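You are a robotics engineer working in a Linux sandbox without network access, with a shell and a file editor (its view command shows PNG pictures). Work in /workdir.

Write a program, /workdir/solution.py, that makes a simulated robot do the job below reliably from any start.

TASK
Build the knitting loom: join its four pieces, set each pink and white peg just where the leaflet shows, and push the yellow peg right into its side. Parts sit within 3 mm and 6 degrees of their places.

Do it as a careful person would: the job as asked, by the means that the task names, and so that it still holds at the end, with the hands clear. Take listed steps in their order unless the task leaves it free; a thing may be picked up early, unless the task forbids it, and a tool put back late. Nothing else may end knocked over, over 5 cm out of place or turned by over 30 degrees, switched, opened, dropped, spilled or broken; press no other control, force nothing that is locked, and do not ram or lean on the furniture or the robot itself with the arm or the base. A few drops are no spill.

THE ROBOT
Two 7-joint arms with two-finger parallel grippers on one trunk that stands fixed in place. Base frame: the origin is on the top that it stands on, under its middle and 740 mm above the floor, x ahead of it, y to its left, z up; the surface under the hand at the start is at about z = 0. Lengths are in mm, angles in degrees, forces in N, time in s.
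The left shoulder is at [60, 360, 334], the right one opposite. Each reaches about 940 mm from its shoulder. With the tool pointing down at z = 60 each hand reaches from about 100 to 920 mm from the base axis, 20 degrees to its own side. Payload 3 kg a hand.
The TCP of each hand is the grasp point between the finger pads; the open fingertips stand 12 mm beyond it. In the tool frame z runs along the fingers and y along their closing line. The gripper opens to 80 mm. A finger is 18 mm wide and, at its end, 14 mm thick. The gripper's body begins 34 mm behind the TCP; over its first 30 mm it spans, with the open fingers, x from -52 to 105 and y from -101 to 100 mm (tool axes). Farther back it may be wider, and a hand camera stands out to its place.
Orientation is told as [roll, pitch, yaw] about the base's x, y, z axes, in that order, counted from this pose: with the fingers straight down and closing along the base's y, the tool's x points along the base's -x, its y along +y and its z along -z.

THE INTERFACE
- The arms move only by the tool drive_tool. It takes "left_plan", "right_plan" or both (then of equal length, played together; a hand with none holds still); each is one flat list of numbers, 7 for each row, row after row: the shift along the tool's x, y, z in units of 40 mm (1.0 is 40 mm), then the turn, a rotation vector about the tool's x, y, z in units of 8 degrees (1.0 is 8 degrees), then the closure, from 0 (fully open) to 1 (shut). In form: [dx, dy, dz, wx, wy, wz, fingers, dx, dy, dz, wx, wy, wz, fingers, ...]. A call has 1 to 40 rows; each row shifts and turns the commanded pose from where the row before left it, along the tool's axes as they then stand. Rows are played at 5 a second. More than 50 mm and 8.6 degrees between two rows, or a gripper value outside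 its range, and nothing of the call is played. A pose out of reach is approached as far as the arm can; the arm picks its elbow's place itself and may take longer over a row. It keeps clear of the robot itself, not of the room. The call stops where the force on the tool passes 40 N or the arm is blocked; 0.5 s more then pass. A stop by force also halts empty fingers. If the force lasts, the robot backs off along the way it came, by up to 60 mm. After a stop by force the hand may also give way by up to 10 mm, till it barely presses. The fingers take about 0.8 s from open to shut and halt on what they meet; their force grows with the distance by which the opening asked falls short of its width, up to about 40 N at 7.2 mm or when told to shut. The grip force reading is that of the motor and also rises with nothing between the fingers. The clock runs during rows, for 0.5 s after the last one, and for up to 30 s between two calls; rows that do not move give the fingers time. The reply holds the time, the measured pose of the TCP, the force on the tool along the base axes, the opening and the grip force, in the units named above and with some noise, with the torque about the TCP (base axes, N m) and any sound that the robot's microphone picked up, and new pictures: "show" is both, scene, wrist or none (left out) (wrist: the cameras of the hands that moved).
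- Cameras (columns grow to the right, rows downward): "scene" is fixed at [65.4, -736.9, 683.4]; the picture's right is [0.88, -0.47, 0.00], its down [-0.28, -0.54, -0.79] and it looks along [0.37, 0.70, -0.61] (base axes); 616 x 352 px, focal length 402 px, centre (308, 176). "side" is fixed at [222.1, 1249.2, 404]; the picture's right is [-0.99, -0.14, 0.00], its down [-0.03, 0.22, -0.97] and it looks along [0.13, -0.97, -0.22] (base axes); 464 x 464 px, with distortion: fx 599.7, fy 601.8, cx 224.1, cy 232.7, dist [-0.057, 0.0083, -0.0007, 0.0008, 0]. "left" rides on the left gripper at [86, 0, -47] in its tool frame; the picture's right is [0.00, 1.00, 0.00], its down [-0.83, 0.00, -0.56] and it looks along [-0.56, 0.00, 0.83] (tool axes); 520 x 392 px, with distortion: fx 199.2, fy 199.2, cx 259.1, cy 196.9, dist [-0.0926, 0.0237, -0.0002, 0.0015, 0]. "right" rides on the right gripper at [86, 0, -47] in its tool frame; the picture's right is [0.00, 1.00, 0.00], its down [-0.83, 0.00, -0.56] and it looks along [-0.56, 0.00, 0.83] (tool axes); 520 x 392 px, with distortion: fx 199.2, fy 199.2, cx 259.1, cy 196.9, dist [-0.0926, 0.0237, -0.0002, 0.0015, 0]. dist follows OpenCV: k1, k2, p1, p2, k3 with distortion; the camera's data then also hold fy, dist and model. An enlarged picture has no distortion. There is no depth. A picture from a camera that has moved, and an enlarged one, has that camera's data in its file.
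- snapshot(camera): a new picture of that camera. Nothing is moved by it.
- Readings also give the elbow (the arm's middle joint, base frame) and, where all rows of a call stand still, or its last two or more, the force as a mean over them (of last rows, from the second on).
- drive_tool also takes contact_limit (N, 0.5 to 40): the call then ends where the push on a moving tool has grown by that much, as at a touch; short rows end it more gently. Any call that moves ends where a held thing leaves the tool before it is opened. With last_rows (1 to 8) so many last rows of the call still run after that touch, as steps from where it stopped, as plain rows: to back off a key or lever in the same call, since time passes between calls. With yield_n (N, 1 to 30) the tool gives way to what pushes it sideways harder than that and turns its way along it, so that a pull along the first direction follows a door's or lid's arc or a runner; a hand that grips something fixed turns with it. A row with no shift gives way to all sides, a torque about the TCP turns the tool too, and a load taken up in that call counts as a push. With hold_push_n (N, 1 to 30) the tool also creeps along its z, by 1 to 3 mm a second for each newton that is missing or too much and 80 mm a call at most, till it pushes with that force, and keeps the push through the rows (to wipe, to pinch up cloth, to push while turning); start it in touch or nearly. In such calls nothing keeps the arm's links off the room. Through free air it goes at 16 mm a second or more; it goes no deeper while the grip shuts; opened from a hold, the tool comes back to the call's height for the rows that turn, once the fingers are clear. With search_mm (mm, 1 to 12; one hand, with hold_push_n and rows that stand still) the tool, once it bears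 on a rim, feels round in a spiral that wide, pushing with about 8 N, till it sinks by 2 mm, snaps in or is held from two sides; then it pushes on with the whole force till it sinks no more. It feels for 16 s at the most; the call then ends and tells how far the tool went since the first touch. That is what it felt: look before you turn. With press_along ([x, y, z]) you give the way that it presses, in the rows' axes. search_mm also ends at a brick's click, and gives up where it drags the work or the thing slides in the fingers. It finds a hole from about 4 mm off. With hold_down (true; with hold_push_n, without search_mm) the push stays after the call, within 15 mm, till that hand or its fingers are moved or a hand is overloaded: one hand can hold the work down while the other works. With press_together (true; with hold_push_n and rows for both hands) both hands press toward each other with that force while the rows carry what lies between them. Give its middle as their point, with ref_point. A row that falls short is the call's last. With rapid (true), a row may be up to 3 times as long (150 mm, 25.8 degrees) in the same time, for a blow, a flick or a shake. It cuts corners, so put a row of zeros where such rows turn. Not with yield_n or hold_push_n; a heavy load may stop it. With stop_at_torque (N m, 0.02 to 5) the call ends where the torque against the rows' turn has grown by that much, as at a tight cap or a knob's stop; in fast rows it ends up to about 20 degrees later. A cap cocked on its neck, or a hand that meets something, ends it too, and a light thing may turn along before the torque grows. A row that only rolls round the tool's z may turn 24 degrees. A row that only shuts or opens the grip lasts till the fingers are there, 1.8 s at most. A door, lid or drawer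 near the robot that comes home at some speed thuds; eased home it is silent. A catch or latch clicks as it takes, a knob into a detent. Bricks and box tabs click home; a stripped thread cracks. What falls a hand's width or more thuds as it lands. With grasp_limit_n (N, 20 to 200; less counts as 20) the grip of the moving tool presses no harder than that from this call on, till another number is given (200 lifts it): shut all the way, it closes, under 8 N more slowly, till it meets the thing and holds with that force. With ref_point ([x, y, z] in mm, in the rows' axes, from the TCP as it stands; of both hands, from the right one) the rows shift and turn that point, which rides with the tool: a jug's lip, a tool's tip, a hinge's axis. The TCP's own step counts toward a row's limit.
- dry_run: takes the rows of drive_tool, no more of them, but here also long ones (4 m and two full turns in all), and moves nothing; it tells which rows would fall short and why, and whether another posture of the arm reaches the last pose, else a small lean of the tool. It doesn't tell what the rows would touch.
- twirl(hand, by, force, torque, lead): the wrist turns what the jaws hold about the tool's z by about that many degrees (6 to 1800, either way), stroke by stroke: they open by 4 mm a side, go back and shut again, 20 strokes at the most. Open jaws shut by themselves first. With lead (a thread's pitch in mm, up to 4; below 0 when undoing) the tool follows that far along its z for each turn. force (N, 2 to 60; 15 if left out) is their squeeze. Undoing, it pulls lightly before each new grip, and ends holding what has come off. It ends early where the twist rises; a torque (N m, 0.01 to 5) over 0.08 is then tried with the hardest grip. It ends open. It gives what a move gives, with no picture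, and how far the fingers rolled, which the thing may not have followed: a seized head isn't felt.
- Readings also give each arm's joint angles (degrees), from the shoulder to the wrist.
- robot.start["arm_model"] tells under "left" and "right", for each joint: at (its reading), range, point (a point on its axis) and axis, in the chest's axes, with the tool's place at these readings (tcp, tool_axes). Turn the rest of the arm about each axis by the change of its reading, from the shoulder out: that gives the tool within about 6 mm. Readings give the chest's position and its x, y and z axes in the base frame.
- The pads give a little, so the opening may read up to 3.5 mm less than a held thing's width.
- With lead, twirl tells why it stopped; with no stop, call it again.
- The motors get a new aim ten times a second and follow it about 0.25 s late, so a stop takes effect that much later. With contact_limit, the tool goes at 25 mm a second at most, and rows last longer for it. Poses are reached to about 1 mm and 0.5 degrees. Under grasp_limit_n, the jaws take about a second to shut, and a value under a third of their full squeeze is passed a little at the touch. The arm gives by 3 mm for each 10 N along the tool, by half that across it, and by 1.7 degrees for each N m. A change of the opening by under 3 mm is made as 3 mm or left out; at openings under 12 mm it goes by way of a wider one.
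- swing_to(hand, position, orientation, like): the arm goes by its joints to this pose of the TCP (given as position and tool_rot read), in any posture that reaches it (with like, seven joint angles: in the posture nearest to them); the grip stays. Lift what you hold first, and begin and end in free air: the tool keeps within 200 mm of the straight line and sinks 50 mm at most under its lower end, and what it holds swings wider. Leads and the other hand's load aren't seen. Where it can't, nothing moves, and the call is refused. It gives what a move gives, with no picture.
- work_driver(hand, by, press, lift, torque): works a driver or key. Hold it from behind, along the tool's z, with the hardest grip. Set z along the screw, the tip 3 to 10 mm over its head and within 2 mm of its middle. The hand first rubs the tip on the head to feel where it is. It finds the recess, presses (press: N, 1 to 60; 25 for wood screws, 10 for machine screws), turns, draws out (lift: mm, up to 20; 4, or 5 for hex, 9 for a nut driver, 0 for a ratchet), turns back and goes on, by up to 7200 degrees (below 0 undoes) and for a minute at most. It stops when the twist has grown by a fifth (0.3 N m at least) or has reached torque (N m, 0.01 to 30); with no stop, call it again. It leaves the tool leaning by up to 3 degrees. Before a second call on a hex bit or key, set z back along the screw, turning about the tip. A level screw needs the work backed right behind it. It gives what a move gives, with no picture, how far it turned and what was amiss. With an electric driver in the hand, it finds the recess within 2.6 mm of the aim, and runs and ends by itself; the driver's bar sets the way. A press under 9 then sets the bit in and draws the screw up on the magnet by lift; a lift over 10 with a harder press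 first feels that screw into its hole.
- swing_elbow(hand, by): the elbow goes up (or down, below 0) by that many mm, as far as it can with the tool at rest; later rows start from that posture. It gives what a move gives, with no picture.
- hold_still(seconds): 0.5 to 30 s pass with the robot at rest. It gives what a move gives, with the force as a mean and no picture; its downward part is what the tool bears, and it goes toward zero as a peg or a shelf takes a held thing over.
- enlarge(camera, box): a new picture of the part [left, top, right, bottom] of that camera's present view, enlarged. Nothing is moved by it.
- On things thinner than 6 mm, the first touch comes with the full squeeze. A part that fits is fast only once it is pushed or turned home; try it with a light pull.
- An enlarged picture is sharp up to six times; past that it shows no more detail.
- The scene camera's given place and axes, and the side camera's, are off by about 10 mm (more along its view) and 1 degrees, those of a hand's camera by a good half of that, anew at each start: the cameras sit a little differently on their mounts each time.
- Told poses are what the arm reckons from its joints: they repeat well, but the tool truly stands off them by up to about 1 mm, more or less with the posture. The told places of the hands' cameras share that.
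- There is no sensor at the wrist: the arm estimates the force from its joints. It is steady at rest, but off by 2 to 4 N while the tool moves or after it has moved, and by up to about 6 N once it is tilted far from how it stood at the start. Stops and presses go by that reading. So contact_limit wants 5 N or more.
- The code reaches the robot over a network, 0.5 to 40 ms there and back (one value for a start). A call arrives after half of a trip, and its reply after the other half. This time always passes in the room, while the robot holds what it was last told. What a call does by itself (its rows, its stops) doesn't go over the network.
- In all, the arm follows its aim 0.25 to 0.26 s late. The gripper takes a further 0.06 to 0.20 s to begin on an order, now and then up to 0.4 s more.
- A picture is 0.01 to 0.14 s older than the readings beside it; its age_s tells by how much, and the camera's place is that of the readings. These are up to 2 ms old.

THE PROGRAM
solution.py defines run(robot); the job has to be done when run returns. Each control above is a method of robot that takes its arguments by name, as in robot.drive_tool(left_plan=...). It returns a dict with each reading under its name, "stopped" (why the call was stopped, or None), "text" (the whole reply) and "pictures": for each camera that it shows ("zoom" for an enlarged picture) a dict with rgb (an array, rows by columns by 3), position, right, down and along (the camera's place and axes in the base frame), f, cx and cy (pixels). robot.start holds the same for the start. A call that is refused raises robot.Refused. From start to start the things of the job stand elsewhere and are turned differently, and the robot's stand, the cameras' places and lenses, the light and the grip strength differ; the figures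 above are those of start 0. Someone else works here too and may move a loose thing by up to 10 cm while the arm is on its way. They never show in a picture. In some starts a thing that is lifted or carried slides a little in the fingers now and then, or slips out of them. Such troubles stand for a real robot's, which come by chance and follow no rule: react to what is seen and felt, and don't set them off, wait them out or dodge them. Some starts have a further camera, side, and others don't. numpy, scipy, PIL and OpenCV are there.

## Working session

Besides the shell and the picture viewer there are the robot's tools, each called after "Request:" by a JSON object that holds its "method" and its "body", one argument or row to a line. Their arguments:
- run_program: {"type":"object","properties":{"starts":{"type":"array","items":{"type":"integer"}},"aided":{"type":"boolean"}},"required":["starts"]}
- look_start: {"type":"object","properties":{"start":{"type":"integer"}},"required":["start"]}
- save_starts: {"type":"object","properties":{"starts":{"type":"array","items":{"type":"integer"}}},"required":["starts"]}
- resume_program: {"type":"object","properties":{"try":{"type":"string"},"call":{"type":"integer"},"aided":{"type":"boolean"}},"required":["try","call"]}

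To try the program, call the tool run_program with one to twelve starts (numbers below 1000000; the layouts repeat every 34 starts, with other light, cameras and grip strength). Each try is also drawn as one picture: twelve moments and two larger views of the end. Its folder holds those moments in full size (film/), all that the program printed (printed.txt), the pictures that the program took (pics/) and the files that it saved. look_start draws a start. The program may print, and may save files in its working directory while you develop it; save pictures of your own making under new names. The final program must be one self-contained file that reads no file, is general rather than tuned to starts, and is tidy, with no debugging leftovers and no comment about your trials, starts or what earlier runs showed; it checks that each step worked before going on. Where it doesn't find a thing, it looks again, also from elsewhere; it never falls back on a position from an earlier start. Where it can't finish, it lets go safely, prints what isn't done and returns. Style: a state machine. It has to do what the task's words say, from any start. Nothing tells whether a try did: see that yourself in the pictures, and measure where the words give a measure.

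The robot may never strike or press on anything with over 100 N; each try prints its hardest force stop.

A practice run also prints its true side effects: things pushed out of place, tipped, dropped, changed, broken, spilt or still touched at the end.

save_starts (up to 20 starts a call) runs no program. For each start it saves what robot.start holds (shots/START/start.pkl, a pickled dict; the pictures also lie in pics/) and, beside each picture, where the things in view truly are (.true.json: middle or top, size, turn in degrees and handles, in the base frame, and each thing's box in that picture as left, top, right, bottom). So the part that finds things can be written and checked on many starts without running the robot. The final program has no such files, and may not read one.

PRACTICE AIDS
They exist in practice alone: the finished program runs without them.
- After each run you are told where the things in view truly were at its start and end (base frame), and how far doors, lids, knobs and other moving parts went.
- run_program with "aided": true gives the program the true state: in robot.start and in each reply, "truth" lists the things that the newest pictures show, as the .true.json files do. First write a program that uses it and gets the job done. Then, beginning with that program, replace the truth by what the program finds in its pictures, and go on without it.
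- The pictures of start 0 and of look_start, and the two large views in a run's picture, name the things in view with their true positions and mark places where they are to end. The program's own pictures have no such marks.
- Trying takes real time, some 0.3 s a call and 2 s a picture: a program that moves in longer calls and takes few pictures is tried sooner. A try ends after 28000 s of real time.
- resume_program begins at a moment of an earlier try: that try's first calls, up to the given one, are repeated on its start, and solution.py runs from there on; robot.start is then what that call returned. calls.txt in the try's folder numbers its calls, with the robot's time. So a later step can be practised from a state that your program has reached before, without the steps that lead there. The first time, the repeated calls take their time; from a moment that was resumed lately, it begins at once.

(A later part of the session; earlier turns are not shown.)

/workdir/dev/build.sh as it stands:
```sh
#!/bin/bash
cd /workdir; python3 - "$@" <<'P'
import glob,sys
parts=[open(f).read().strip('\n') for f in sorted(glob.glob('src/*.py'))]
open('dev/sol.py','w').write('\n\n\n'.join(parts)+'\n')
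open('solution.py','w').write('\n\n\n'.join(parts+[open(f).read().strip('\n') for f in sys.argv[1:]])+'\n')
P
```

```bash
cd /workdir && cat src/70_job.py | tail -n +331
```

```text
            self.locate_loom(view, berth.hosts)
        self.refit(task.thing, view, 6, berth)
        if berth.hosts and not self.loom.engaged(berth, task.thing):
            raise Trouble(f"the {task.thing.name} is not in its seat")
        if berth.seat and (not berth.hosts or self.loom.misfit(berth.seat, task.thing) < SEATED):
            self.loom.take(berth.seat, task.thing)
            self.loom.settle()
        if len(self.loom.parts) > self.most_seated:
            self.most_seated, self.setbacks = len(self.loom.parts), 0
        self.side_hole_sought &= berth.seat != "purple bar"
        return State.CHOOSE

    # -------- ending

    def inspect(self):
        """Looks at the finished loom from all round until each part has been seen in its seat."""
        doubts = {seat: [] for seat in KINDS}
        for turn in (-55, 125, -145, 35):
            view = doubts and self.view_from(raised(self.loom.site, 20)[:3, 3], yaw_of(self.loom.site) + turn,
                                             np.vstack([thing.bounds for thing in self.loom.parts.values()]))
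            if view:
                self.locate_loom(view)
                for seat in list(doubts):
                    self.examine(seat, view, doubts)
        for seat in set(doubts) - set(PIECES):
            peg = self.loom.parts.pop(seat)
            peg.pose = (doubts[seat] or [peg.pose])[0]
        if not all(doubts.values()):
            raise Trouble(f"not seen in their seats: {', '.join(doubts)}")
        return State.CHOOSE if len(self.loom.parts) < len(KINDS) else State.PARK

    def examine(self, seat, view, doubts):
        """Lifts the doubt about a part that is seen in its seat, or notes where else it is seen."""
        thing = self.loom.parts[seat]
        fit = self.fit_resting(thing, view, 4, self.loom.berth(seat))
        if fit.quality > FAIR and self.loom.misfit(seat, replace(thing, pose=fit.pose)) < SEATED:
            del doubts[seat]
        elif fit.quality > FAIR:
            doubts[seat].append(fit.pose)

    def recover(self):
        """Puts down what a hand still holds, or what has stuck to a pad, and starts afresh from new pictures."""
        task = self.task
        if task:
            self.failures[task.arm, task.grasp, task.berth.seat] += 1
            for _ in range(3):
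                if self.held is not None and task.arm.width > 5:
                    self.put_back()
                self.let_go()
                task.arm.grip(0)
                if task.arm.width < 5:
                    break
                self.held = inv(task.grasp.pose)
        self.task = None
        return State.SURVEY if self.setbacks < MOST_SETBACKS else State.PARK

    def put_back(self):
        """Takes the held thing to a place of rest, unless it is in its berth by now."""
        arm, thing, berth = self.task.arm, self.task.thing, self.task.berth
        thing.pose = inv(arm.drift) @ arm.pose @ self.held
        if self.loom.engaged(berth, thing):
            return
        if berth.hosts and apart(thing.pose, berth.pose) < 30:
            arm.try_move(shifted(arm.pose, 20 * berth.pose[:3, 2]), step=5)
        goal = self.planner.resting_place(self.task) @ inv(self.held)
        way = self.planner.room([thing]).route(arm, arm.pose, raised(goal, 30), arm.width, (thing.shape, self.held))
        if not way or arm.try_move(*way):
            goal = raised(arm.pose, -carry(arm.pose @ self.held, thing.shape.bounds)[:, 2].min())
        arm.try_move(goal, step=4, contact_limit=TOUCH)

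    def park(self):
        self.clear_away(*self.rig.arms)
        return State.END

    # -------- what the states share: moving

    def travel(self, arm, goal, load=None):
        self.make_room(arm, goal)
        way = self.planner.room([load] if load else []).route(arm, arm.pose, goal, arm.width,
                                                              load and (load.shape, self.held))
        if not way:
            raise Trouble(f"the {arm.name} hand has no clear way")
        arm.move(*way)

    def can_travel(self, arm, goal):
        self.make_room(arm, goal)
        way = self.planner.room().route(arm, arm.pose, goal, arm.width)
        return bool(way) and arm.can_follow(way)

    def make_room(self, arm, *goals):
        """Parks the other arm, farther round if this one has to work near its shoulder."""
        other = arm.other
        self.clear_away(other)
        if other.parked == other.PARKING and any(apart(goal, frame(*other.base)) < 280 for goal in goals):
            other.perch(other.FAR_PARKING)

    def clear_away(self, *arms):
        """Takes arms up, in from the wall and out to their own sides."""
        arms = [arm for arm in arms if not arm.parked]
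        for arm in arms:
            bearing, _, z, *turns = arm.stance(arm.pose)
            high = arm.pose_at([bearing, 400, 380, *turns])
            way = self.clutter and self.planner.room().route(arm, arm.pose, high, arm.width)
            arm.try_move(*(way or [raised(arm.pose, max(0, 380 - z)), high]))
        for arm in arms[::-1]:
            arm.perch(arm.PARKING)

    def tool_for(self, pose):
        """The tool's pose that brings the held thing to this pose."""
        return self.task.arm.drift @ pose @ inv(self.held)

    def nudge(self, pose):
        """Moves the held thing toward a pose; a small step is cut short, as sticking joints tend to overshoot it."""
        arm = self.task.arm
        step = untwist(inv(arm.pose) @ self.tool_for(pose))
        arm.move(arm.pose @ twist(step - np.clip(0.4 * step, -0.4, 0.4)), step=3)

    def push(self, distance):
        """Moves the held thing along its berth, gently, and stops at a touch."""
        arm = self.task.arm
        arm.try_move(shifted(arm.pose, -distance * self.task.berth.pose[:3, 2]), step=1.5, contact_limit=TOUCH)
        self.check_grip()

    def line_up(self, target):
        """Steers the held thing to a pose in its berth's frame; gives the height that it has then."""
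        berth = self.task.berth
        for tries_left in range(4, -1, -1):
            pose = self.measure()
            miss = carry(pose, berth.mouths) - carry(target, berth.mouths)
            near = np.abs(miss[:, :2]).max() < (0.5 if self.task.thing.shape is PEG else 0.3)
            if not tries_left or (near and np.abs(miss[:, 2]).max() < 1.2):
                return pose[2, 3]
            self.nudge(berth.pose @ target)

    def let_go(self):
        """Opens the fingers and rises; a peg that clings to a pad is first freed by rocking the hand."""
        thing, arm, opening = self.task.thing, self.task.arm, self.task.grasp.opening
        held, self.held, level, width = self.held, None, arm.pose, arm.width
        arm.grip(opening)
        play = (opening - width) / 2
        for rock in (8, 10, 12) if held is not None and width > 5 else ():
            thing.pose = inv(arm.drift) @ level @ held
            aside = self.offside(thing, play) if thing.shape is PEG else 0
            if abs(aside) < max(play / 2, 1):
                break
            rocked = [level @ frame(pitch=rock), level @ frame(pitch=-rock), level]
            level = level @ frame(y=0.7 * aside)
            arm.try_move(*rocked, level, contact_limit=2 * TOUCH)
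        arm.try_move(raised(level, 72), step=20)

    def check_grip(self):
        task = self.task
        width = PEG_LENGTH if task.grasp in ENDWAYS_GRASPS else 12 if task.thing.shape is PEG else 31
        if abs(task.arm.width - width + 0.5) > 4:
            raise Trouble(f"the {task.thing.name} is not in the grip")

    # -------- what the states share: seeing

    def view_from(self, point, bearing, bounds):
        """A picture of a point and what is round it from about this bearing; None if no hand can get there."""
        choices = vantages(self.planner.room(), self.rig.arms, point, bearing)
        for _, arm, tool in sorted(choices, key=lambda choice: choice[0] + 30 * bool(choice[1].parked))[:6]:
            if self.can_travel(arm, tool):
                self.travel(arm, tool)
                return arm.look(bounds)
        return None

    def fit_resting(self, thing, view, reach, berth=None):
        """Fits a thing that rests on the table or in a rack, or a peg that sits in a berth."""
        guess, slack, axes = thing.pose, ON_TABLE, np.eye(4)
        if thing.shape is not PEG:
            guess = levelled(thing.pose)
        elif berth and berth.hosts:
            guess, slack, axes = berth.pose, (1, 1, 4, 1, 1, 0.1), berth.pose
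        elif thing.upright:
            slack = (*ON_TABLE[:5], 0.1)
        others = [other for other in neighbours(thing, self.things) if other.shape is not CRADLE]
        return fit_shape(thing.shape, [thing.colour], guess, [view], slack, reach, others, axes)

    def refit(self, thing, view, reach, berth=None, least=FAIR):
        """Finds a thing that is not held where it should be, give or take `reach`, unless it is out of sight."""
        fit = self.fit_resting(thing, view, reach, berth)
        if fit.sought > 25:
            if fit.quality < least:
                raise Trouble(f"the {thing.name} is not where it was")
            thing.pose = fit.pose if thing.shape is PEG else levelled(fit.pose)
        return thing.pose

    def lies_reversed(self, thing, view):
        """Whether a lying peg turns out to have its head at the other end; its pose is then put right."""
        if thing.shape is not PEG or thing.upright:
            return False
        pose, own = thing.pose, self.fit_resting(thing, view, 6)
        thing.pose = end_for_end(pose)
        other = self.fit_resting(thing, view, 6)
        better = other.quality > max(own.quality + 0.1, FAIR)
        thing.pose = other.pose if better else pose
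        return better

    def locate_loom(self, view, hosts=()):
        """Finds the loom as a whole, and then some of its pieces one by one."""
        self.loom.square_up()
        if not any(self.locate(self.loom.pieces, view, reach) for reach in (8, 20)):
            raise Trouble("the loom is not where it was")
        for host in hosts:
            self.locate([host], view, 2)

    def locate(self, pieces, view, reach):
        """Finds some of the loom's pieces, as one body; tells whether they were seen."""
        group = Group([replace(piece, pose=levelled(piece.pose)) for piece in pieces])
        others = [thing for thing in self.things if thing not in pieces
                  and any(neighbours(piece, [thing]) for piece in pieces)]
        slack = (reach / 2, reach / 2, 0.7, 0.4, 0.4, reach / 2)
        fit = max((fit_shape(group, {piece.colour for piece in pieces}, np.eye(4), [view], slack, span, others)
                   for span in (reach, 0)), key=lambda fit: fit.quality)
        if fit.quality > 0.4:
            for piece, level in zip(pieces, group.things):
                piece.pose = fit.pose @ level.pose
            self.loom.settle()
        return fit.quality > 0.4

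    def locate_load(self, view):
        """Finds the held thing in the fingers; tells whether it was seen.

        Its pose at gripping stays the guess for later pictures, unless it has clearly slipped.
        """
        thing, best = self.task.thing, POOR
        thing.pose = view.tool @ self.held
        gripped, others = view.tool @ self.gripped, neighbours(thing, self.loom.parts.values())
        for sunk, slack, reach, doubt in SLIPS:
            if best < 1 - doubt:
                fit = fit_shape(thing.shape, [thing.colour], raised(gripped, -sunk), [view], slack, reach, others,
                                view.tool)
                if fit.quality - doubt > best and (fit.quality > FAIR or not doubt):
                    best, thing.pose, self.held = fit.quality - doubt, fit.pose, inv(view.tool) @ fit.pose
                    self.gripped = self.held if doubt else self.gripped
        return best > POOR

    def offside(self, peg, play):
        """How far along the closing line a peg has followed one of the fingers as they opened by `play` each."""
        view = self.task.arm.look(peg.bounds)
        across, others = view.tool[:3, 1], neighbours(peg, self.loom.parts.values())
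        fit = max((fit_shape(PEG, [peg.colour], shifted(peg.pose, side * play * across), [view], (2, 2, 2, 4, 4, 4), 3,
                             others, view.tool) for side in (0, -1, 1)), key=lambda fit: fit.quality)
        return across @ (carry(fit.pose, PEG.middle) - peg.place) if fit.quality > POOR else 0.0

    def wide_look(self):
        task, arm = self.task, self.task.arm
        return arm.look(np.vstack([carry(arm.pose @ self.held, task.thing.shape.bounds)]
                                  + [host.bounds for host in task.berth.hosts]))

    def close_look(self):
        task, arm = self.task, self.task.arm
        eye = carry(arm.pose, MOUNT[:3, 3])
        mouth = min(carry(task.berth.pose @ frame(z=task.berth.depth), task.berth.mouths),
                    key=lambda mouth: norm(mouth - eye))
        load = carry(arm.pose @ self.held, PEG.bounds) if task.thing.shape is PEG else cube(mouth + [0, 0, 12], 12)
        return arm.look(np.vstack([cube(mouth, 24), load]))

    def measure(self):
        """The held thing's pose in its berth's frame, from a close picture if that shows enough of the loom."""
        berth, found = self.task.berth, False
        if berth.seat != YELLOW:
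            view = self.close_look()
            self.locate_load(view)
            found = self.locate(berth.hosts, view, 2.5)
        if not found:
            view = self.wide_look()
            self.locate_load(view)
            self.locate_loom(view, berth.hosts)
        return inv(berth.pose) @ self.task.thing.pose


def run(robot):
    Job(robot).run()
```

```bash
cd /workdir && bash dev/build.sh dev/tail.py && python3 -c "import ast;ast.parse(open('solution.py').read())" && cat dev/sum.py && ls runs | tail -5; pgrep -af python | head
```

```text
"""dev/sum.py RUNPREFIX: short summary of each log"""
import sys, glob, re
for d in sorted(glob.glob(f'/workdir/runs/{sys.argv[1]}*')):
    L = open(d + '/log.txt').read().splitlines(); print('==', d.split('/')[-1])
    cur = ''; aims = 0
    for l in L:
        if l.startswith('  task'):
            w = l.split(); m = re.search(r'task (\w+ \w+) \[(.*?)\] -> (.*?) \[.*?\] (\w+) cost (\S+) pick \[(.*?)\] put \[(.*?)\]', l)
            if cur: print(cur)
            cur = f"{call:>4} {m[1] if m[3]=='spot' else m[3]}{'>spot' if m[3]=='spot' else ''} {m[4][0]} c{float(m[5]):.1f} L{float(m[6].split()[4]):.0f}/{float(m[7].split()[4]):.0f} "
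        elif l.startswith('CHOOSE'): call = l.split()[2]
        elif l.startswith('ENTER'): cur += 'e'
        elif l.startswith('  gap'): cur += f"(gap {l.split()[2]})"
        elif l.startswith('  seated'): cur += ' ok ' + l.split('misfit')[1].split()[0]
        elif l.startswith('  TROUBLE') or l.startswith('  rock'): cur += f'\n   !! {last} {l.strip()}'
        elif l.startswith('    !') and 'changed by as much' not in l: cur += '\n   !! ' + l.strip()[:110]
        elif l.startswith('  found') or l.startswith('  site'): cur += '\n   ' + l.strip()
        elif l.startswith('    dry'): cur += 'd'
        elif l.startswith('INSPECT') or l.startswith('PARK') or 'Error' in l: cur += '\n' + l
        if re.match('[A-Z_]+ call', l): last = ' '.join(l.split()[:3])
    print(cur)
043_start36
044_start36
045_start36
046_start36
047_start36
```

Request:
{"method": "run_program", "body": {
  "starts": [107,110,114,115,117,118,119,120]
}}

```text
start 107: the program ran to its end; ended at 872 s after 706 calls; force stops 0; side effects: none; picture: runs/048_start107/film.png
truly, at the start (base frame, mm): knitting loom bar middle [205.0, -181.0, 11.0], turned -138.0 degrees; knitting loom bar middle [374.0, -77.0, 11.0], turned 8.0 degrees; knitting loom bend middle [293.0, 59.0, 11.0], turned 96.0 degrees; knitting loom bend middle [359.0, -193.0, 11.0], turned 66.0 degrees; loom peg middle [146.0, 243.0, 26.0], turned -16.0 degrees; loom peg middle [281.0, 180.0, 36.0], turned -98.0 degrees; loom peg middle [331.0, 217.0, 36.0], turned -98.0 degrees; loom peg middle [325.0, 174.0, 36.0], turned -98.0 degrees; loom peg middle [374.0, 211.0, 36.0], turned -98.0 degrees; loom peg middle [368.0, 167.0, 36.0], turned -98.0 degrees; loom peg middle [418.0, 205.0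, 36.0], turned -98.0 degrees; loom peg middle [216.0, -366.0, 26.0], turned -121.0 degrees; loom peg middle [281.0, -490.0, 26.0], turned 9.0 degrees; loom peg middle [331.0, -420.0, 36.0], turned -88.0 degrees; loom peg middle [332.0, -464.0, 36.0], turned -88.0 degrees; loom peg middle [375.0, -419.0, 36.0], turned -88.0 degrees
truly, at the end (base frame, mm): knitting loom bar middle [492.0, -541.0, 11.0], turned -105.0 degrees; knitting loom bar middle [588.0, -568.0, 11.0], turned 75.0 degrees; knitting loom bend middle [517.0, -641.0, 11.0], turned -106.0 degrees; knitting loom bend middle [563.0, -467.0, 11.0], turned 74.0 degrees; loom peg middle [588.0, -568.0, 34.0], turned -163.0 degrees; loom peg middle [482.0, -577.0, 34.0], turned 137.0 degrees; loom peg middle [604.0, -493.0, 34.0], turned 175.0 degrees; loom peg middle [548.0, -449.0, 34.0], turned 177.0 degrees; loom peg middle [495.0, -649.0, 34.0], turned 131.0 degrees; loom peg middle [502.0, -504.0, 34.0], turned 156.0 degrees; loom peg middle [565.0, -641.0, 34.0], turned 153.0 degrees; loom peg middle [578.0, -605.0, 34.0], turned -84.0 degrees; loom peg middle [281.0, -490.0, 26.0], turned 9.0 degrees; loom peg middle [476.0, -616.0, 34.0], turned -146.0 degrees; loom peg middle [492.0, -540.0, 34.0], turned 4.0 degrees; loom peg middle [531.0, -659.0, 34.0], turned -95.0 degrees
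call 66 FETCH: the right hand did not arrive: stopped in row 5 (right hand): the force on the tool changed by as much as was asked; the commanded pose now lies on the row's line, as far along as the tool got
call 530 CHOOSE: found no way to set the white peg 5
call 606 CHOOSE: found no way to set the white peg 6
call 657 CHOOSE: found no way to set the white peg 6
call 706 CHOOSE: found no way to set the white peg 6
Not done: white peg 6, yellow peg
tasks 19 setbacks 5 calls 706 clock 872.3 real 1320

start 110: the program ran to its end; ended at 952 s after 724 calls; force stops 0; side effects: none; picture: runs/048_start110/film.png
truly, at the start (base frame, mm): knitting loom bar middle [203.0, -288.0, 11.0], turned 81.0 degrees; knitting loom bar middle [360.0, -407.0, 11.0], turned -121.0 degrees; knitting loom bend middle [499.0, -89.0, 11.0], turned -28.0 degrees; knitting loom bend middle [123.0, -582.0, 11.0], turned 162.0 degrees; loom peg middle [172.0, -22.0, 26.0], turned 85.0 degrees; loom peg middle [159.0, -91.0, 36.0], turned -112.0 degrees; loom peg middle [217.0, -66.0, 36.0], turned -112.0 degrees; loom peg middle [200.0, -107.0, 36.0], turned -112.0 degrees; loom peg middle [257.0, -82.0, 36.0], turned -112.0 degrees; loom peg middle [330.0, -231.0, 26.0], turned 174.0 degrees; loom peg middle [298.0, -99.0, 36.0], turned -112.0 degrees; loom peg middle [258.0, -729.0, 36.0], turned -95.0 degrees; loom peg middle [161.0, -686.0, 26.0], turned 131.0 degrees; loom peg middle [342.0, -635.0, 26.0], turned -119.0 degrees; loom peg middle [298.0, -777.0, 36.0], turned -95.0 degrees; loom peg middle [346.0, -737.0, 36.0], turned -95.0 degrees
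truly, at the end (base frame, mm): knitting loom bar middle [361.0, 164.0, 11.0], turned -89.0 degrees; knitting loom bar middle [460.0, 165.0, 11.0], turned -89.0 degrees; knitting loom bend middle [409.0, 254.0, 11.0], turned 91.0 degrees; knitting loom bend middle [412.0, 75.0, 11.0], turned -90.0 degrees; loom peg middle [361.0, 126.0, 34.0], turned 134.0 degrees; loom peg middle [458.0, 88.0, 34.0], turned -84.0 degrees; loom peg middle [393.0, 61.0, 34.0], turned -89.0 degrees; loom peg middle [460.0, 165.0, 34.0], turned -98.0 degrees; loom peg middle [360.0, 202.0, 34.0], turned -102.0 degrees; loom peg middle [390.0, 268.0, 34.0], turned -144.0 degrees; loom peg middle [455.0, 242.0, 34.0], turned -55.0 degrees; loom peg middle [361.0, 164.0, 34.0], turned 57.0 degrees; loom peg middle [365.0, 88.0, 34.0], turned -95.0 degrees; loom peg middle [461.0, 127.0, 34.0], turned -30.0 degrees; loom peg middle [460.0, 203.0, 34.0], turned -10.0 degrees; loom peg middle [363.0, 240.0, 34.0], turned 16.0 degrees
call 518 CARRY: the right hand did not arrive: stopped in row 28 (right hand): the held thing left the tool; the commanded pose is now the measured one
call 632 FETCH: the right hand did not arrive: stopped in row 5 (right hand): the force on the tool changed by as much as was asked; the commanded pose now lies on the row's line, as far along as the tool got
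The loom is built.
tasks 25 setbacks 2 calls 724 clock 951.6 real 1320

start 114: the program ran to its end; ended at 836 s after 670 calls; force stops 0; side effects: none; picture: runs/048_start114/film.png
truly, at the start (base frame, mm): knitting loom bar middle [305.0, -325.0, 11.0], turned 8.0 degrees; knitting loom bar middle [287.0, -504.0, 11.0], turned 53.0 degrees; knitting loom bend middle [363.0, -241.0, 11.0], turned -97.0 degrees; knitting loom bend middle [111.0, -560.0, 11.0], turned 138.0 degrees; loom peg middle [221.0, -28.0, 26.0], turned -27.0 degrees; loom peg middle [156.0, -220.0, 26.0], turned 90.0 degrees; loom peg middle [243.0, 9.0, 26.0], turned -133.0 degrees; loom peg middle [313.0, -132.0, 36.0], turned -90.0 degrees; loom peg middle [316.0, -18.0, 26.0], turned -10.0 degrees; loom peg middle [369.0, -173.0, 26.0], turned 163.0 degrees; loom peg middle [401.0, -88.0, 36.0], turned -90.0 degrees; loom peg middle [280.0, -614.0, 26.0], turned 91.0 degrees; loom peg middle [149.0, -699.0, 26.0], turned -131.0 degrees; loom peg middle [313.0, -708.0, 36.0], turned -90.0 degrees; loom peg middle [271.0, -837.0, 26.0], turned 103.0 degrees; loom peg middle [357.0, -708.0, 36.0], turned -90.0 degrees
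truly, at the end (base frame, mm): knitting loom bar middle [398.0, 139.0, 11.0], turned 138.0 degrees; knitting loom bar middle [330.0, 66.0, 11.0], turned 138.0 degrees; knitting loom bend middle [431.0, 42.0, 11.0], turned -42.0 degrees; knitting loom bend middle [298.0, 163.0, 11.0], turned 137.0 degrees; loom peg middle [330.0, 66.0, 34.0], turned -23.0 degrees; loom peg middle [426.0, 114.0, 34.0], turned 152.0 degrees; loom peg middle [370.0, 165.0, 34.0], turned -132.0 degrees; loom peg middle [390.0, 17.0, 34.0], turned -88.0 degrees; loom peg middle [453.0, 47.0, 34.0], turned -23.0 degrees; loom peg middle [276.0, 120.0, 34.0], turned 169.0 degrees; loom peg middle [301.0, 186.0, 34.0], turned -76.0 degrees; loom peg middle [398.0, 139.0, 34.0], turned -163.0 degrees; loom peg middle [302.0, 91.0, 34.0], turned 7.0 degrees; loom peg middle [275.0, 158.0, 34.0], turned -12.0 degrees; loom peg middle [428.0, 19.0, 34.0], turned 180.0 degrees; loom peg middle [452.0, 85.0, 34.0], turned 70.0 degrees
call 610 SEAT: the yellow peg did not go home
The loom is built.
tasks 21 setbacks 1 calls 670 clock 835.7 real 1324

start 115: the program ran to its end; ended at 865 s after 717 calls; force stops 0; side effects: none; picture: runs/048_start115/film.png
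truly, at the start (base frame, mm): knitting loom bar middle [244.0, 139.0, 11.0], turned -111.0 degrees; knitting loom bar middle [165.0, -36.0, 11.0], turned 46.0 degrees; knitting loom bend middle [421.0, 51.0, 11.0], turned -14.0 degrees; knitting loom bend middle [368.0, 239.0, 11.0], turned 173.0 degrees; loom peg middle [263.0, 342.0, 26.0], turned 26.0 degrees; loom peg middle [288.0, 390.0, 36.0], turned -85.0 degrees; loom peg middle [327.0, 438.0, 36.0], turned -85.0 degrees; loom peg middle [331.0, 394.0, 36.0], turned -85.0 degrees; loom peg middle [371.0, 442.0, 36.0], turned -85.0 degrees; loom peg middle [375.0, 398.0, 36.0], turned -85.0 degrees; loom peg middle [415.0, 446.0, 36.0], turned -85.0 degrees; loom peg middle [144.0, -147.0, 26.0], turned 134.0 degrees; loom peg middle [77.0, -184.0, 26.0], turned -149.0 degrees; loom peg middle [226.0, -152.0, 26.0], turned -159.0 degrees; loom peg middle [304.0, -314.0, 26.0], turned -101.0 degrees; loom peg middle [357.0, -208.0, 36.0], turned -90.0 degrees
truly, at the end (base frame, mm): knitting loom bar middle [330.0, 152.0, 11.0], turned -89.0 degrees; knitting loom bar middle [430.0, 154.0, 11.0], turned 91.0 degrees; knitting loom bend middle [381.0, 63.0, 11.0], turned -89.0 degrees; knitting loom bend middle [377.0, 243.0, 11.0], turned 91.0 degrees; loom peg middle [331.0, 115.0, 34.0], turned -34.0 degrees; loom peg middle [424.0, 231.0, 34.0], turned -131.0 degrees; loom peg middle [329.0, 190.0, 34.0], turned -177.0 degrees; loom peg middle [358.0, 256.0, 34.0], turned -127.0 degrees; loom peg middle [362.0, 50.0, 34.0], turned -123.0 degrees; loom peg middle [427.0, 77.0, 34.0], turned -91.0 degrees; loom peg middle [429.0, 154.0, 34.0], turned -124.0 degrees; loom peg middle [335.0, 76.0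, 34.0], turned 179.0 degrees; loom peg middle [331.0, 228.0, 34.0], turned -152.0 degrees; loom peg middle [396.0, 257.0, 34.0], turned -100.0 degrees; loom peg middle [431.0, 116.0, 34.0], turned -55.0 degrees; loom peg middle [401.0, 50.0, 34.0], turned -165.0 degrees
call 143 FETCH: the teal bend is not where it was
call 633 FETCH: the left hand did not arrive: stopped in row 5 (left hand): the force on the tool changed by as much as was asked; the commanded pose now lies on the row's line, as far along as the tool got
The loom is built.
tasks 23 setbacks 2 calls 717 clock 864.9 real 1366

start 117: the program ran to its end; ended at 825 s after 655 calls; force stops 0; side effects: none; picture: runs/048_start117/film.png
truly, at the start (base frame, mm): knitting loom bar middle [200.0, -12.0, 11.0], turned -5.0 degrees; knitting loom bar middle [361.0, 25.0, 11.0], turned -9.0 degrees; knitting loom bend middle [269.0, 124.0, 11.0], turned -99.0 degrees; knitting loom bend middle [272.0, -136.0, 11.0], turned 152.0 degrees; loom peg middle [290.0, 295.0, 36.0], turned -108.0 degrees; loom peg middle [346.0, 323.0, 36.0], turned -108.0 degrees; loom peg middle [332.0, 281.0, 36.0], turned -108.0 degrees; loom peg middle [388.0, 310.0, 36.0], turned -108.0 degrees; loom peg middle [374.0, 268.0, 36.0], turned -108.0 degrees; loom peg middle [429.0, 297.0, 36.0], turned -108.0 degrees; loom peg middle [170.0, -182.0, 26.0], turned 157.0 degrees; loom peg middle [206.0, -254.0, 26.0], turned -172.0 degrees; loom peg middle [313.0, -308.0, 36.0], turned -90.0 degrees; loom peg middle [313.0, -352.0, 36.0], turned -90.0 degrees; loom peg middle [318.0, -261.0, 26.0], turned 20.0 degrees; loom peg middle [357.0, -352.0, 36.0], turned -90.0 degrees
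truly, at the end (base frame, mm): knitting loom bar middle [369.0, 521.0, 11.0], turned -47.0 degrees; knitting loom bar middle [442.0, 589.0, 11.0], turned 133.0 degrees; knitting loom bend middle [344.0, 621.0, 11.0], turned 133.0 degrees; knitting loom bend middle [467.0, 490.0, 11.0], turned -47.0 degrees; loom peg middle [387.0, 643.0, 34.0], turned 137.0 degrees; loom peg middle [395.0, 494.0, 34.0], turned -66.0 degrees; loom peg middle [343.0, 549.0, 34.0], turned -96.0 degrees; loom peg middle [492.0, 531.0, 34.0], turned -64.0 degrees; loom peg middle [462.0, 467.0, 34.0], turned -60.0 degrees; loom peg middle [442.0, 589.0, 34.0], turned -58.0 degrees; loom peg middle [321.0, 618.0, 34.0], turned -58.0 degrees; loom peg middle [349.0, 644.0, 34.0], turned -75.0 degrees; loom peg middle [468.0, 561.0, 34.0], turned 170.0 degrees; loom peg middle [424.0, 468.0, 34.0], turned -2.0 degrees; loom peg middle [416.0, 617.0, 34.0], turned 40.0 degrees; loom peg middle [369.0, 521.0, 34.0], turned 122.0 degrees
call 138 CARRY: the left hand did not arrive: stopped in row 4 (left hand): the held thing left the tool; the commanded pose is now the measured one
call 570 FETCH: the left hand did not arrive: stopped in row 5 (left hand): the force on the tool changed by as much as was asked; the commanded pose now lies on the row's line, as far along as the tool got
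The loom is built.
tasks 21 setbacks 2 calls 655 clock 824.7 real 1235

start 118: the program ran to its end; ended at 906 s after 710 calls; force stops 0; side effects: none; picture: runs/048_start118/film.png
truly, at the start (base frame, mm): knitting loom bar middle [304.0, -456.0, 11.0], turned 144.0 degrees; knitting loom bar middle [394.0, -272.0, 11.0], turned -170.0 degrees; knitting loom bend middle [203.0, -250.0, 11.0], turned -90.0 degrees; knitting loom bend middle [152.0, -483.0, 11.0], turned 86.0 degrees; loom peg middle [127.0, 27.0, 26.0], turned 14.0 degrees; loom peg middle [190.0, -82.0, 36.0], turned -113.0 degrees; loom peg middle [462.0, -71.0, 26.0], turned 67.0 degrees; loom peg middle [230.0, -100.0, 36.0], turned -113.0 degrees; loom peg middle [288.0, -77.0, 36.0], turned -113.0 degrees; loom peg middle [271.0, -117.0, 36.0], turned -113.0 degrees; loom peg middle [387.0, -96.0, 26.0], turned 140.0 degrees; loom peg middle [216.0, -574.0, 26.0], turned 112.0 degrees; loom peg middle [125.0, -670.0, 26.0], turned 58.0 degrees; loom peg middle [326.0, -602.0, 36.0], turned -80.0 degrees; loom peg middle [194.0, -661.0, 26.0], turned 77.0 degrees; loom peg middle [369.0, -594.0, 36.0], turned -80.0 degrees
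truly, at the end (base frame, mm): knitting loom bar middle [426.0, 154.0, 11.0], turned 89.0 degrees; knitting loom bar middle [327.0, 154.0, 11.0], turned -91.0 degrees; knitting loom bend middle [378.0, 244.0, 11.0], turned 89.0 degrees; knitting loom bend middle [376.0, 64.0, 11.0], turned -90.0 degrees; loom peg middle [395.0, 50.0, 34.0], turned 73.0 degrees; loom peg middle [427.0, 191.0, 34.0], turned -76.0 degrees; loom peg middle [330.0, 78.0, 34.0], turned 92.0 degrees; loom peg middle [426.0, 116.0, 34.0], turned -101.0 degrees; loom peg middle [327.0, 154.0, 34.0], turned -102.0 degrees; loom peg middle [331.0, 231.0, 34.0], turned -110.0 degrees; loom peg middle [397.0, 257.0, 34.0], turned -166.0 degrees; loom peg middle [359.0, 258.0, 34.0], turned -173.0 degrees; loom peg middle [426.0, 154.0, 34.0], turned 165.0 degrees; loom peg middle [327.0, 192.0, 34.0], turned 59.0 degrees; loom peg middle [422.0, 77.0, 34.0], turned -174.0 degrees; loom peg middle [357.0, 50.0, 34.0], turned 60.0 degrees
call 89 CARRY: the left hand did not arrive: stopped in row 18 (left hand): the held thing left the tool; the commanded pose is now the measured one
call 200 CARRY: the right hand did not arrive: stopped in row 5 (right hand): the held thing left the tool; the commanded pose is now the measured one
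The loom is built.
tasks 23 setbacks 2 calls 710 clock 905.5 real 1313

start 119: the program ran to its end; ended at 886 s after 692 calls; force stops 0; side effects: none; picture: runs/048_start119/film.png
truly, at the start (base frame, mm): knitting loom bar middle [149.0, 201.0, 11.0], turned 82.0 degrees; knitting loom bar middle [506.0, 309.0, 11.0], turned 151.0 degrees; knitting loom bend middle [158.0, -6.0, 11.0], turned -113.0 degrees; knitting loom bend middle [282.0, -145.0, 11.0], turned 108.0 degrees; loom peg middle [371.0, 403.0, 26.0], turned -178.0 degrees; loom peg middle [269.0, 268.0, 36.0], turned -90.0 degrees; loom peg middle [313.0, 312.0, 36.0], turned -90.0 degrees; loom peg middle [313.0, 268.0, 36.0], turned -90.0 degrees; loom peg middle [357.0, 312.0, 36.0], turned -90.0 degrees; loom peg middle [424.0, 168.0, 26.0], turned -24.0 degrees; loom peg middle [401.0, 312.0, 36.0], turned -90.0 degrees; loom peg middle [191.0, -233.0, 26.0], turned -117.0 degrees; loom peg middle [276.0, -235.0, 26.0], turned -62.0 degrees; loom peg middle [416.0, -221.0, 26.0], turned 160.0 degrees; loom peg middle [309.0, -390.0, 26.0], turned -90.0 degrees; loom peg middle [482.0, -183.0, 26.0], turned -122.0 degrees
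truly, at the end (base frame, mm): knitting loom bar middle [316.0, 13.0, 11.0], turned 105.0 degrees; knitting loom bar middle [220.0, -11.0, 11.0], turned 105.0 degrees; knitting loom bend middle [291.0, -86.0, 11.0], turned -76.0 degrees; knitting loom bend middle [245.0, 88.0, 11.0], turned 104.0 degrees; loom peg middle [220.0, -11.0, 34.0], turned 77.0 degrees; loom peg middle [307.0, 50.0, 34.0], turned 122.0 degrees; loom peg middle [243.0, -85.0, 34.0], turned -68.0 degrees; loom peg middle [326.0, -24.0, 34.0], turned -151.0 degrees; loom peg middle [261.0, 105.0, 34.0], turned -123.0 degrees; loom peg middle [313.0, -94.0, 34.0], turned -52.0 degrees; loom peg middle [204.0, 63.0, 34.0], turned -142.0 degrees; loom peg middle [224.0, 96.0, 34.0], turned 125.0 degrees; loom peg middle [294.0, 86.0, 34.0], turned -34.0 degrees; loom peg middle [332.0, -61.0, 34.0], turned -157.0 degrees; loom peg middle [276.0, -104.0, 34.0], turned -1.0 degrees; loom peg middle [229.0, -48.0, 34.0], turned -79.0 degrees
call 545 FETCH: the left hand did not arrive: stopped in row 5 (left hand): the force on the tool changed by as much as was asked; the commanded pose now lies on the row's line, as far along as the tool got
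call 605 FETCH: the right hand did not arrive: stopped in row 5 (right hand): the force on the tool changed by as much as was asked; the commanded pose now lies on the row's line, as far along as the tool got
The loom is built.
tasks 23 setbacks 2 calls 692 clock 885.7 real 1322

start 120: the program ran to its end; ended at 760 s after 569 calls; force stops 0; side effects: none; picture: runs/048_start120/film.png
truly, at the start (base frame, mm): knitting loom bar middle [296.0, -262.0, 11.0], turned -140.0 degrees; knitting loom bar middle [426.0, -333.0, 11.0], turned -89.0 degrees; knitting loom bend middle [174.0, -126.0, 11.0], turned -10.0 degrees; knitting loom bend middle [303.0, -485.0, 11.0], turned 80.0 degrees; loom peg middle [301.0, -127.0, 26.0], turned 7.0 degrees; loom peg middle [273.0, -175.0, 26.0], turned -54.0 degrees; loom peg middle [289.0, 65.0, 36.0], turned -99.0 degrees; loom peg middle [283.0, 21.0, 36.0], turned -99.0 degrees; loom peg middle [333.0, 58.0, 36.0], turned -99.0 degrees; loom peg middle [389.0, -46.0, 26.0], turned -87.0 degrees; loom peg middle [376.0, 52.0, 36.0], turned -99.0 degrees; loom peg middle [196.0, -462.0, 26.0], turned -144.0 degrees; loom peg middle [164.0, -686.0, 36.0], turned -101.0 degrees; loom peg middle [167.0, -573.0, 26.0], turned 46.0 degrees; loom peg middle [208.0, -694.0, 36.0], turned -101.0 degrees; loom peg middle [365.0, -578.0, 26.0], turned 18.0 degrees
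truly, at the end (base frame, mm): knitting loom bar middle [455.0, 243.0, 11.0], turned 136.0 degrees; knitting loom bar middle [385.0, 172.0, 11.0], turned 136.0 degrees; knitting loom bend middle [484.0, 145.0, 11.0], turned -44.0 degrees; knitting loom bend middle [356.0, 270.0, 11.0], turned 135.0 degrees; loom peg middle [385.0, 172.0, 34.0], turned 20.0 degrees; loom peg middle [443.0, 121.0, 34.0], turned -21.0 degrees; loom peg middle [333.0, 228.0, 34.0], turned -133.0 degrees; loom peg middle [482.0, 216.0, 34.0], turned -62.0 degrees; loom peg middle [359.0, 293.0, 34.0], turned -91.0 degrees; loom peg middle [428.0, 269.0, 34.0], turned -69.0 degrees; loom peg middle [508.0, 149.0, 34.0], turned -102.0 degrees; loom peg middle [333.0, 266.0, 34.0], turned 108.0 degrees; loom peg middle [481.0, 122.0, 34.0], turned -16.0 degrees; loom peg middle [398.0, 294.0, 34.0], turned -119.0 degrees; loom peg middle [507.0, 188.0, 34.0], turned 48.0 degrees; loom peg middle [455.0, 243.0, 34.0], turned 120.0 degrees
The loom is built.
tasks 22 setbacks 0 calls 569 clock 760.4 real 1065
```

```bash
cd /workdir && python3 dev/sum.py 048_start107; for s in 110 114 115 117 118 119; do python3 dev/sum.py 048_start$s | grep -B1 -A1 '!!' ; echo; done
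```

```text
== 048_start107

   found {'teal_f': 3, 'purple_f': 1, 'wood_f': 3, 'pink': 7, 'white': 7, 'yellow': 1} lying 0 seated 0
   site [ 540. -555.] -105.0
  58 purple bar r c2.8 L30/30 
   !! FETCH call 61 TROUBLE the right hand did not arrive: stopped in row 5 (right hand): the force on the tool changed by as much as was asked; the commanded pose now lies on the row's line, as far along as the tool got
   found {'teal_f': 3, 'purple_f': 1, 'wood_f': 3, 'pink': 7, 'white': 7, 'yellow': 1} lying 0 seated 0
   site [ 540. -555.] -105.0
 123 purple bar r c1.0 L-0/-0 
 142 left bend r c0.1 L-0/-0 e ok 1.32
 172 right bend r c0.9 L-0/-0 e ok 0.72
 195 teal bar r c0.3 L-0/0 (gap -0.01)e ok 0.35
 217 pink peg 3 r c0.7 L-0/-0 e ok 1.19
 240 pink peg 6 r c0.6 L0/0 e ok 0.37
 266 pink peg 4 r c0.6 L0/0 e ok 0.47
 291 pink peg 2 r c0.7 L0/0 e ok 0.14
 314 pink peg 1 r c0.7 L0/0 e ok 0.26
 337 pink peg 7 r c0.6 L1/0 e ok 0.74
 360 pink peg 5 r c3.5 L-15/-15 e ok 0.58
 391 white peg 7 r c0.7 L0/0 e ok 1.6
 412 white peg 3 r c2.3 L0/0 e ok 0.77
 436 white peg 1 r c2.8 L15/15 e ok 0.71
 461 white peg 2 r c2.7 L15/15 e ok 1.29ddd
 482 white peg>spot r c6.0 L47/47 
 505 white peg 4 r c0.4 L0/0 e ok 0.57
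   !! CHOOSE call 530 TROUBLE found no way to set the white peg 5
   found {'wood_f': 3, 'purple_f': 1, 'teal_f': 3, 'pink': 7, 'white': 7, 'yellow': 1} lying 0 seated 16
 581 white peg 5 r c7.5 L-15/-15 e ok 0.27
   !! CHOOSE call 606 TROUBLE found no way to set the white peg 6
   found {'wood_f': 3, 'purple_f': 1, 'teal_f': 3, 'pink': 7, 'white': 7, 'yellow': 1} lying 0 seated 17
   !! CHOOSE call 657 TROUBLE found no way to set the white peg 6
   found {'wood_f': 3, 'purple_f': 1, 'teal_f': 3, 'pink': 7, 'white': 7, 'yellow': 1} lying 0 seated 17
   !! CHOOSE call 706 TROUBLE found no way to set the white peg 6
PARK call 706 clock 872.3 real 1320
 260 pink peg 6 l c0.6 L-0/-0 e
   !! RELEASE call 279 rock ok 0.29
 285 pink peg 5 l c0.6 L-0/-0 e ok 0.25
--
 508 white peg 6 r c6.5 L15/15 
   !! ! 518 drive_tool stopped in row 28 (right hand): the held thing left the tool; the commanded pose is now the m
   !! CARRY call 517 TROUBLE the right hand did not arrive: stopped in row 28 (right hand): the held thing left the tool; the commanded pose is now the measured one
   found {'wood_f': 3, 'teal_f': 3, 'purple_f': 1, 'pink': 7, 'white': 7, 'yellow': 1} lying 1 seated 17
--
 626 yellow peg r c3.9 L0/0 
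   !! FETCH call 627 TROUBLE the right hand did not arrive: stopped in row 5 (right hand): the force on the tool changed by as much as was asked; the commanded pose now lies on the row's line, as far along as the tool got
   found {'wood_f': 3, 'teal_f': 3, 'purple_f': 1, 'pink': 7, 'white': 7, 'yellow': 1} lying 0 seated 18

 420 white peg 5 r c0.4 L-0/-0 e
   !! ! 437 drive_tool stopped in row 1 (right hand): it sank and bears again, or is held from two sides; the comman ok 1.04
 445 white peg 6 r c0.4 L0/0 e ok 0.29
--
 549 yellow peg r c3.6 L-1/0 eeee
   !! SEAT call 603 TROUBLE the yellow peg did not go home
   found {'wood_f': 3, 'purple_f': 1, 'teal_f': 3, 'pink': 7, 'white': 7, 'yellow': 1} lying 0 seated 19

 136 right bend r c0.8 L-0/0 
   !! FETCH call 137 TROUBLE the teal bend is not where it was
   found {'purple_f': 1, 'teal_f': 3, 'wood_f': 3, 'pink': 7, 'white': 7, 'yellow': 1} lying 0 seated 2
--
 627 yellow peg l c3.5 L0/0 
   !! FETCH call 628 TROUBLE the left hand did not arrive: stopped in row 5 (left hand): the force on the tool changed by as much as was asked; the commanded pose now lies on the row's line, as far along as the tool got
   found {'wood_f': 3, 'teal_f': 3, 'purple_f': 1, 'pink': 7, 'white': 7, 'yellow': 1} lying 0 seated 18

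 129 teal bar l c0.3 L-0/-0 
   !! ! 138 drive_tool stopped in row 4 (left hand): the held thing left the tool; the commanded pose is now the mea
   !! CARRY call 137 TROUBLE the left hand did not arrive: stopped in row 4 (left hand): the held thing left the tool; the commanded pose is now the measured one
   found {'teal_f': 3, 'purple_f': 1, 'wood_f': 3, 'pink': 7, 'white': 7, 'yellow': 1} lying 0 seated 3
--
 342 pink peg 2 l c4.7 L30/30 e
   !! ! 359 drive_tool stopped in row 1 (left hand): it sank and bears again, or is held from two sides; the command ok 0.39
 367 pink peg 6 l c6.2 L40/40 e ok 0.4
--
 563 yellow peg l c3.8 L0/0 
   !! FETCH call 564 TROUBLE the left hand did not arrive: stopped in row 5 (left hand): the force on the tool changed by as much as was asked; the commanded pose now lies on the row's line, as far along as the tool got
   found {'wood_f': 3, 'purple_f': 1, 'teal_f': 3, 'pink': 7, 'white': 7, 'yellow': 1} lying 0 seated 18

  76 left bend l c0.7 L-0/-0 
   !! ! 89 drive_tool stopped in row 18 (left hand): the held thing left the tool; the commanded pose is now the mea
   !! CARRY call 88 TROUBLE the left hand did not arrive: stopped in row 18 (left hand): the held thing left the tool; the commanded pose is now the measured one
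   found {'teal_f': 3, 'purple_f': 1, 'wood_f': 3, 'pink': 7, 'white': 7, 'yellow': 1} lying 0 seated 1
--
 190 teal bend>spot r c6.4 L40/40 
   !! ! 200 drive_tool stopped in row 5 (right hand): the held thing left the tool; the commanded pose is now the me
   !! CARRY call 199 TROUBLE the right hand did not arrive: stopped in row 5 (right hand): the held thing left the tool; the commanded pose is now the measured one
   found {'teal_f': 3, 'wood_f': 3, 'purple_f': 1, 'pink': 7, 'white': 7, 'yellow': 1} lying 0 seated 2

 539 yellow peg l c3.4 L-0/-0 
   !! FETCH call 540 TROUBLE the left hand did not arrive: stopped in row 5 (left hand): the force on the tool changed by as much as was asked; the commanded pose now lies on the row's line, as far along as the tool got
   found {'wood_f': 3, 'purple_f': 1, 'teal_f': 3, 'pink': 7, 'white': 7, 'yellow': 1} lying 0 seated 18
 599 yellow peg r c3.2 L0/-0 
   !! FETCH call 600 TROUBLE the right hand did not arrive: stopped in row 5 (right hand): the force on the tool changed by as much as was asked; the commanded pose now lies on the row's line, as far along as the tool got
   found {'wood_f': 3, 'purple_f': 1, 'teal_f': 3, 'pink': 7, 'white': 7, 'yellow': 1} lying 0 seated 18
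```

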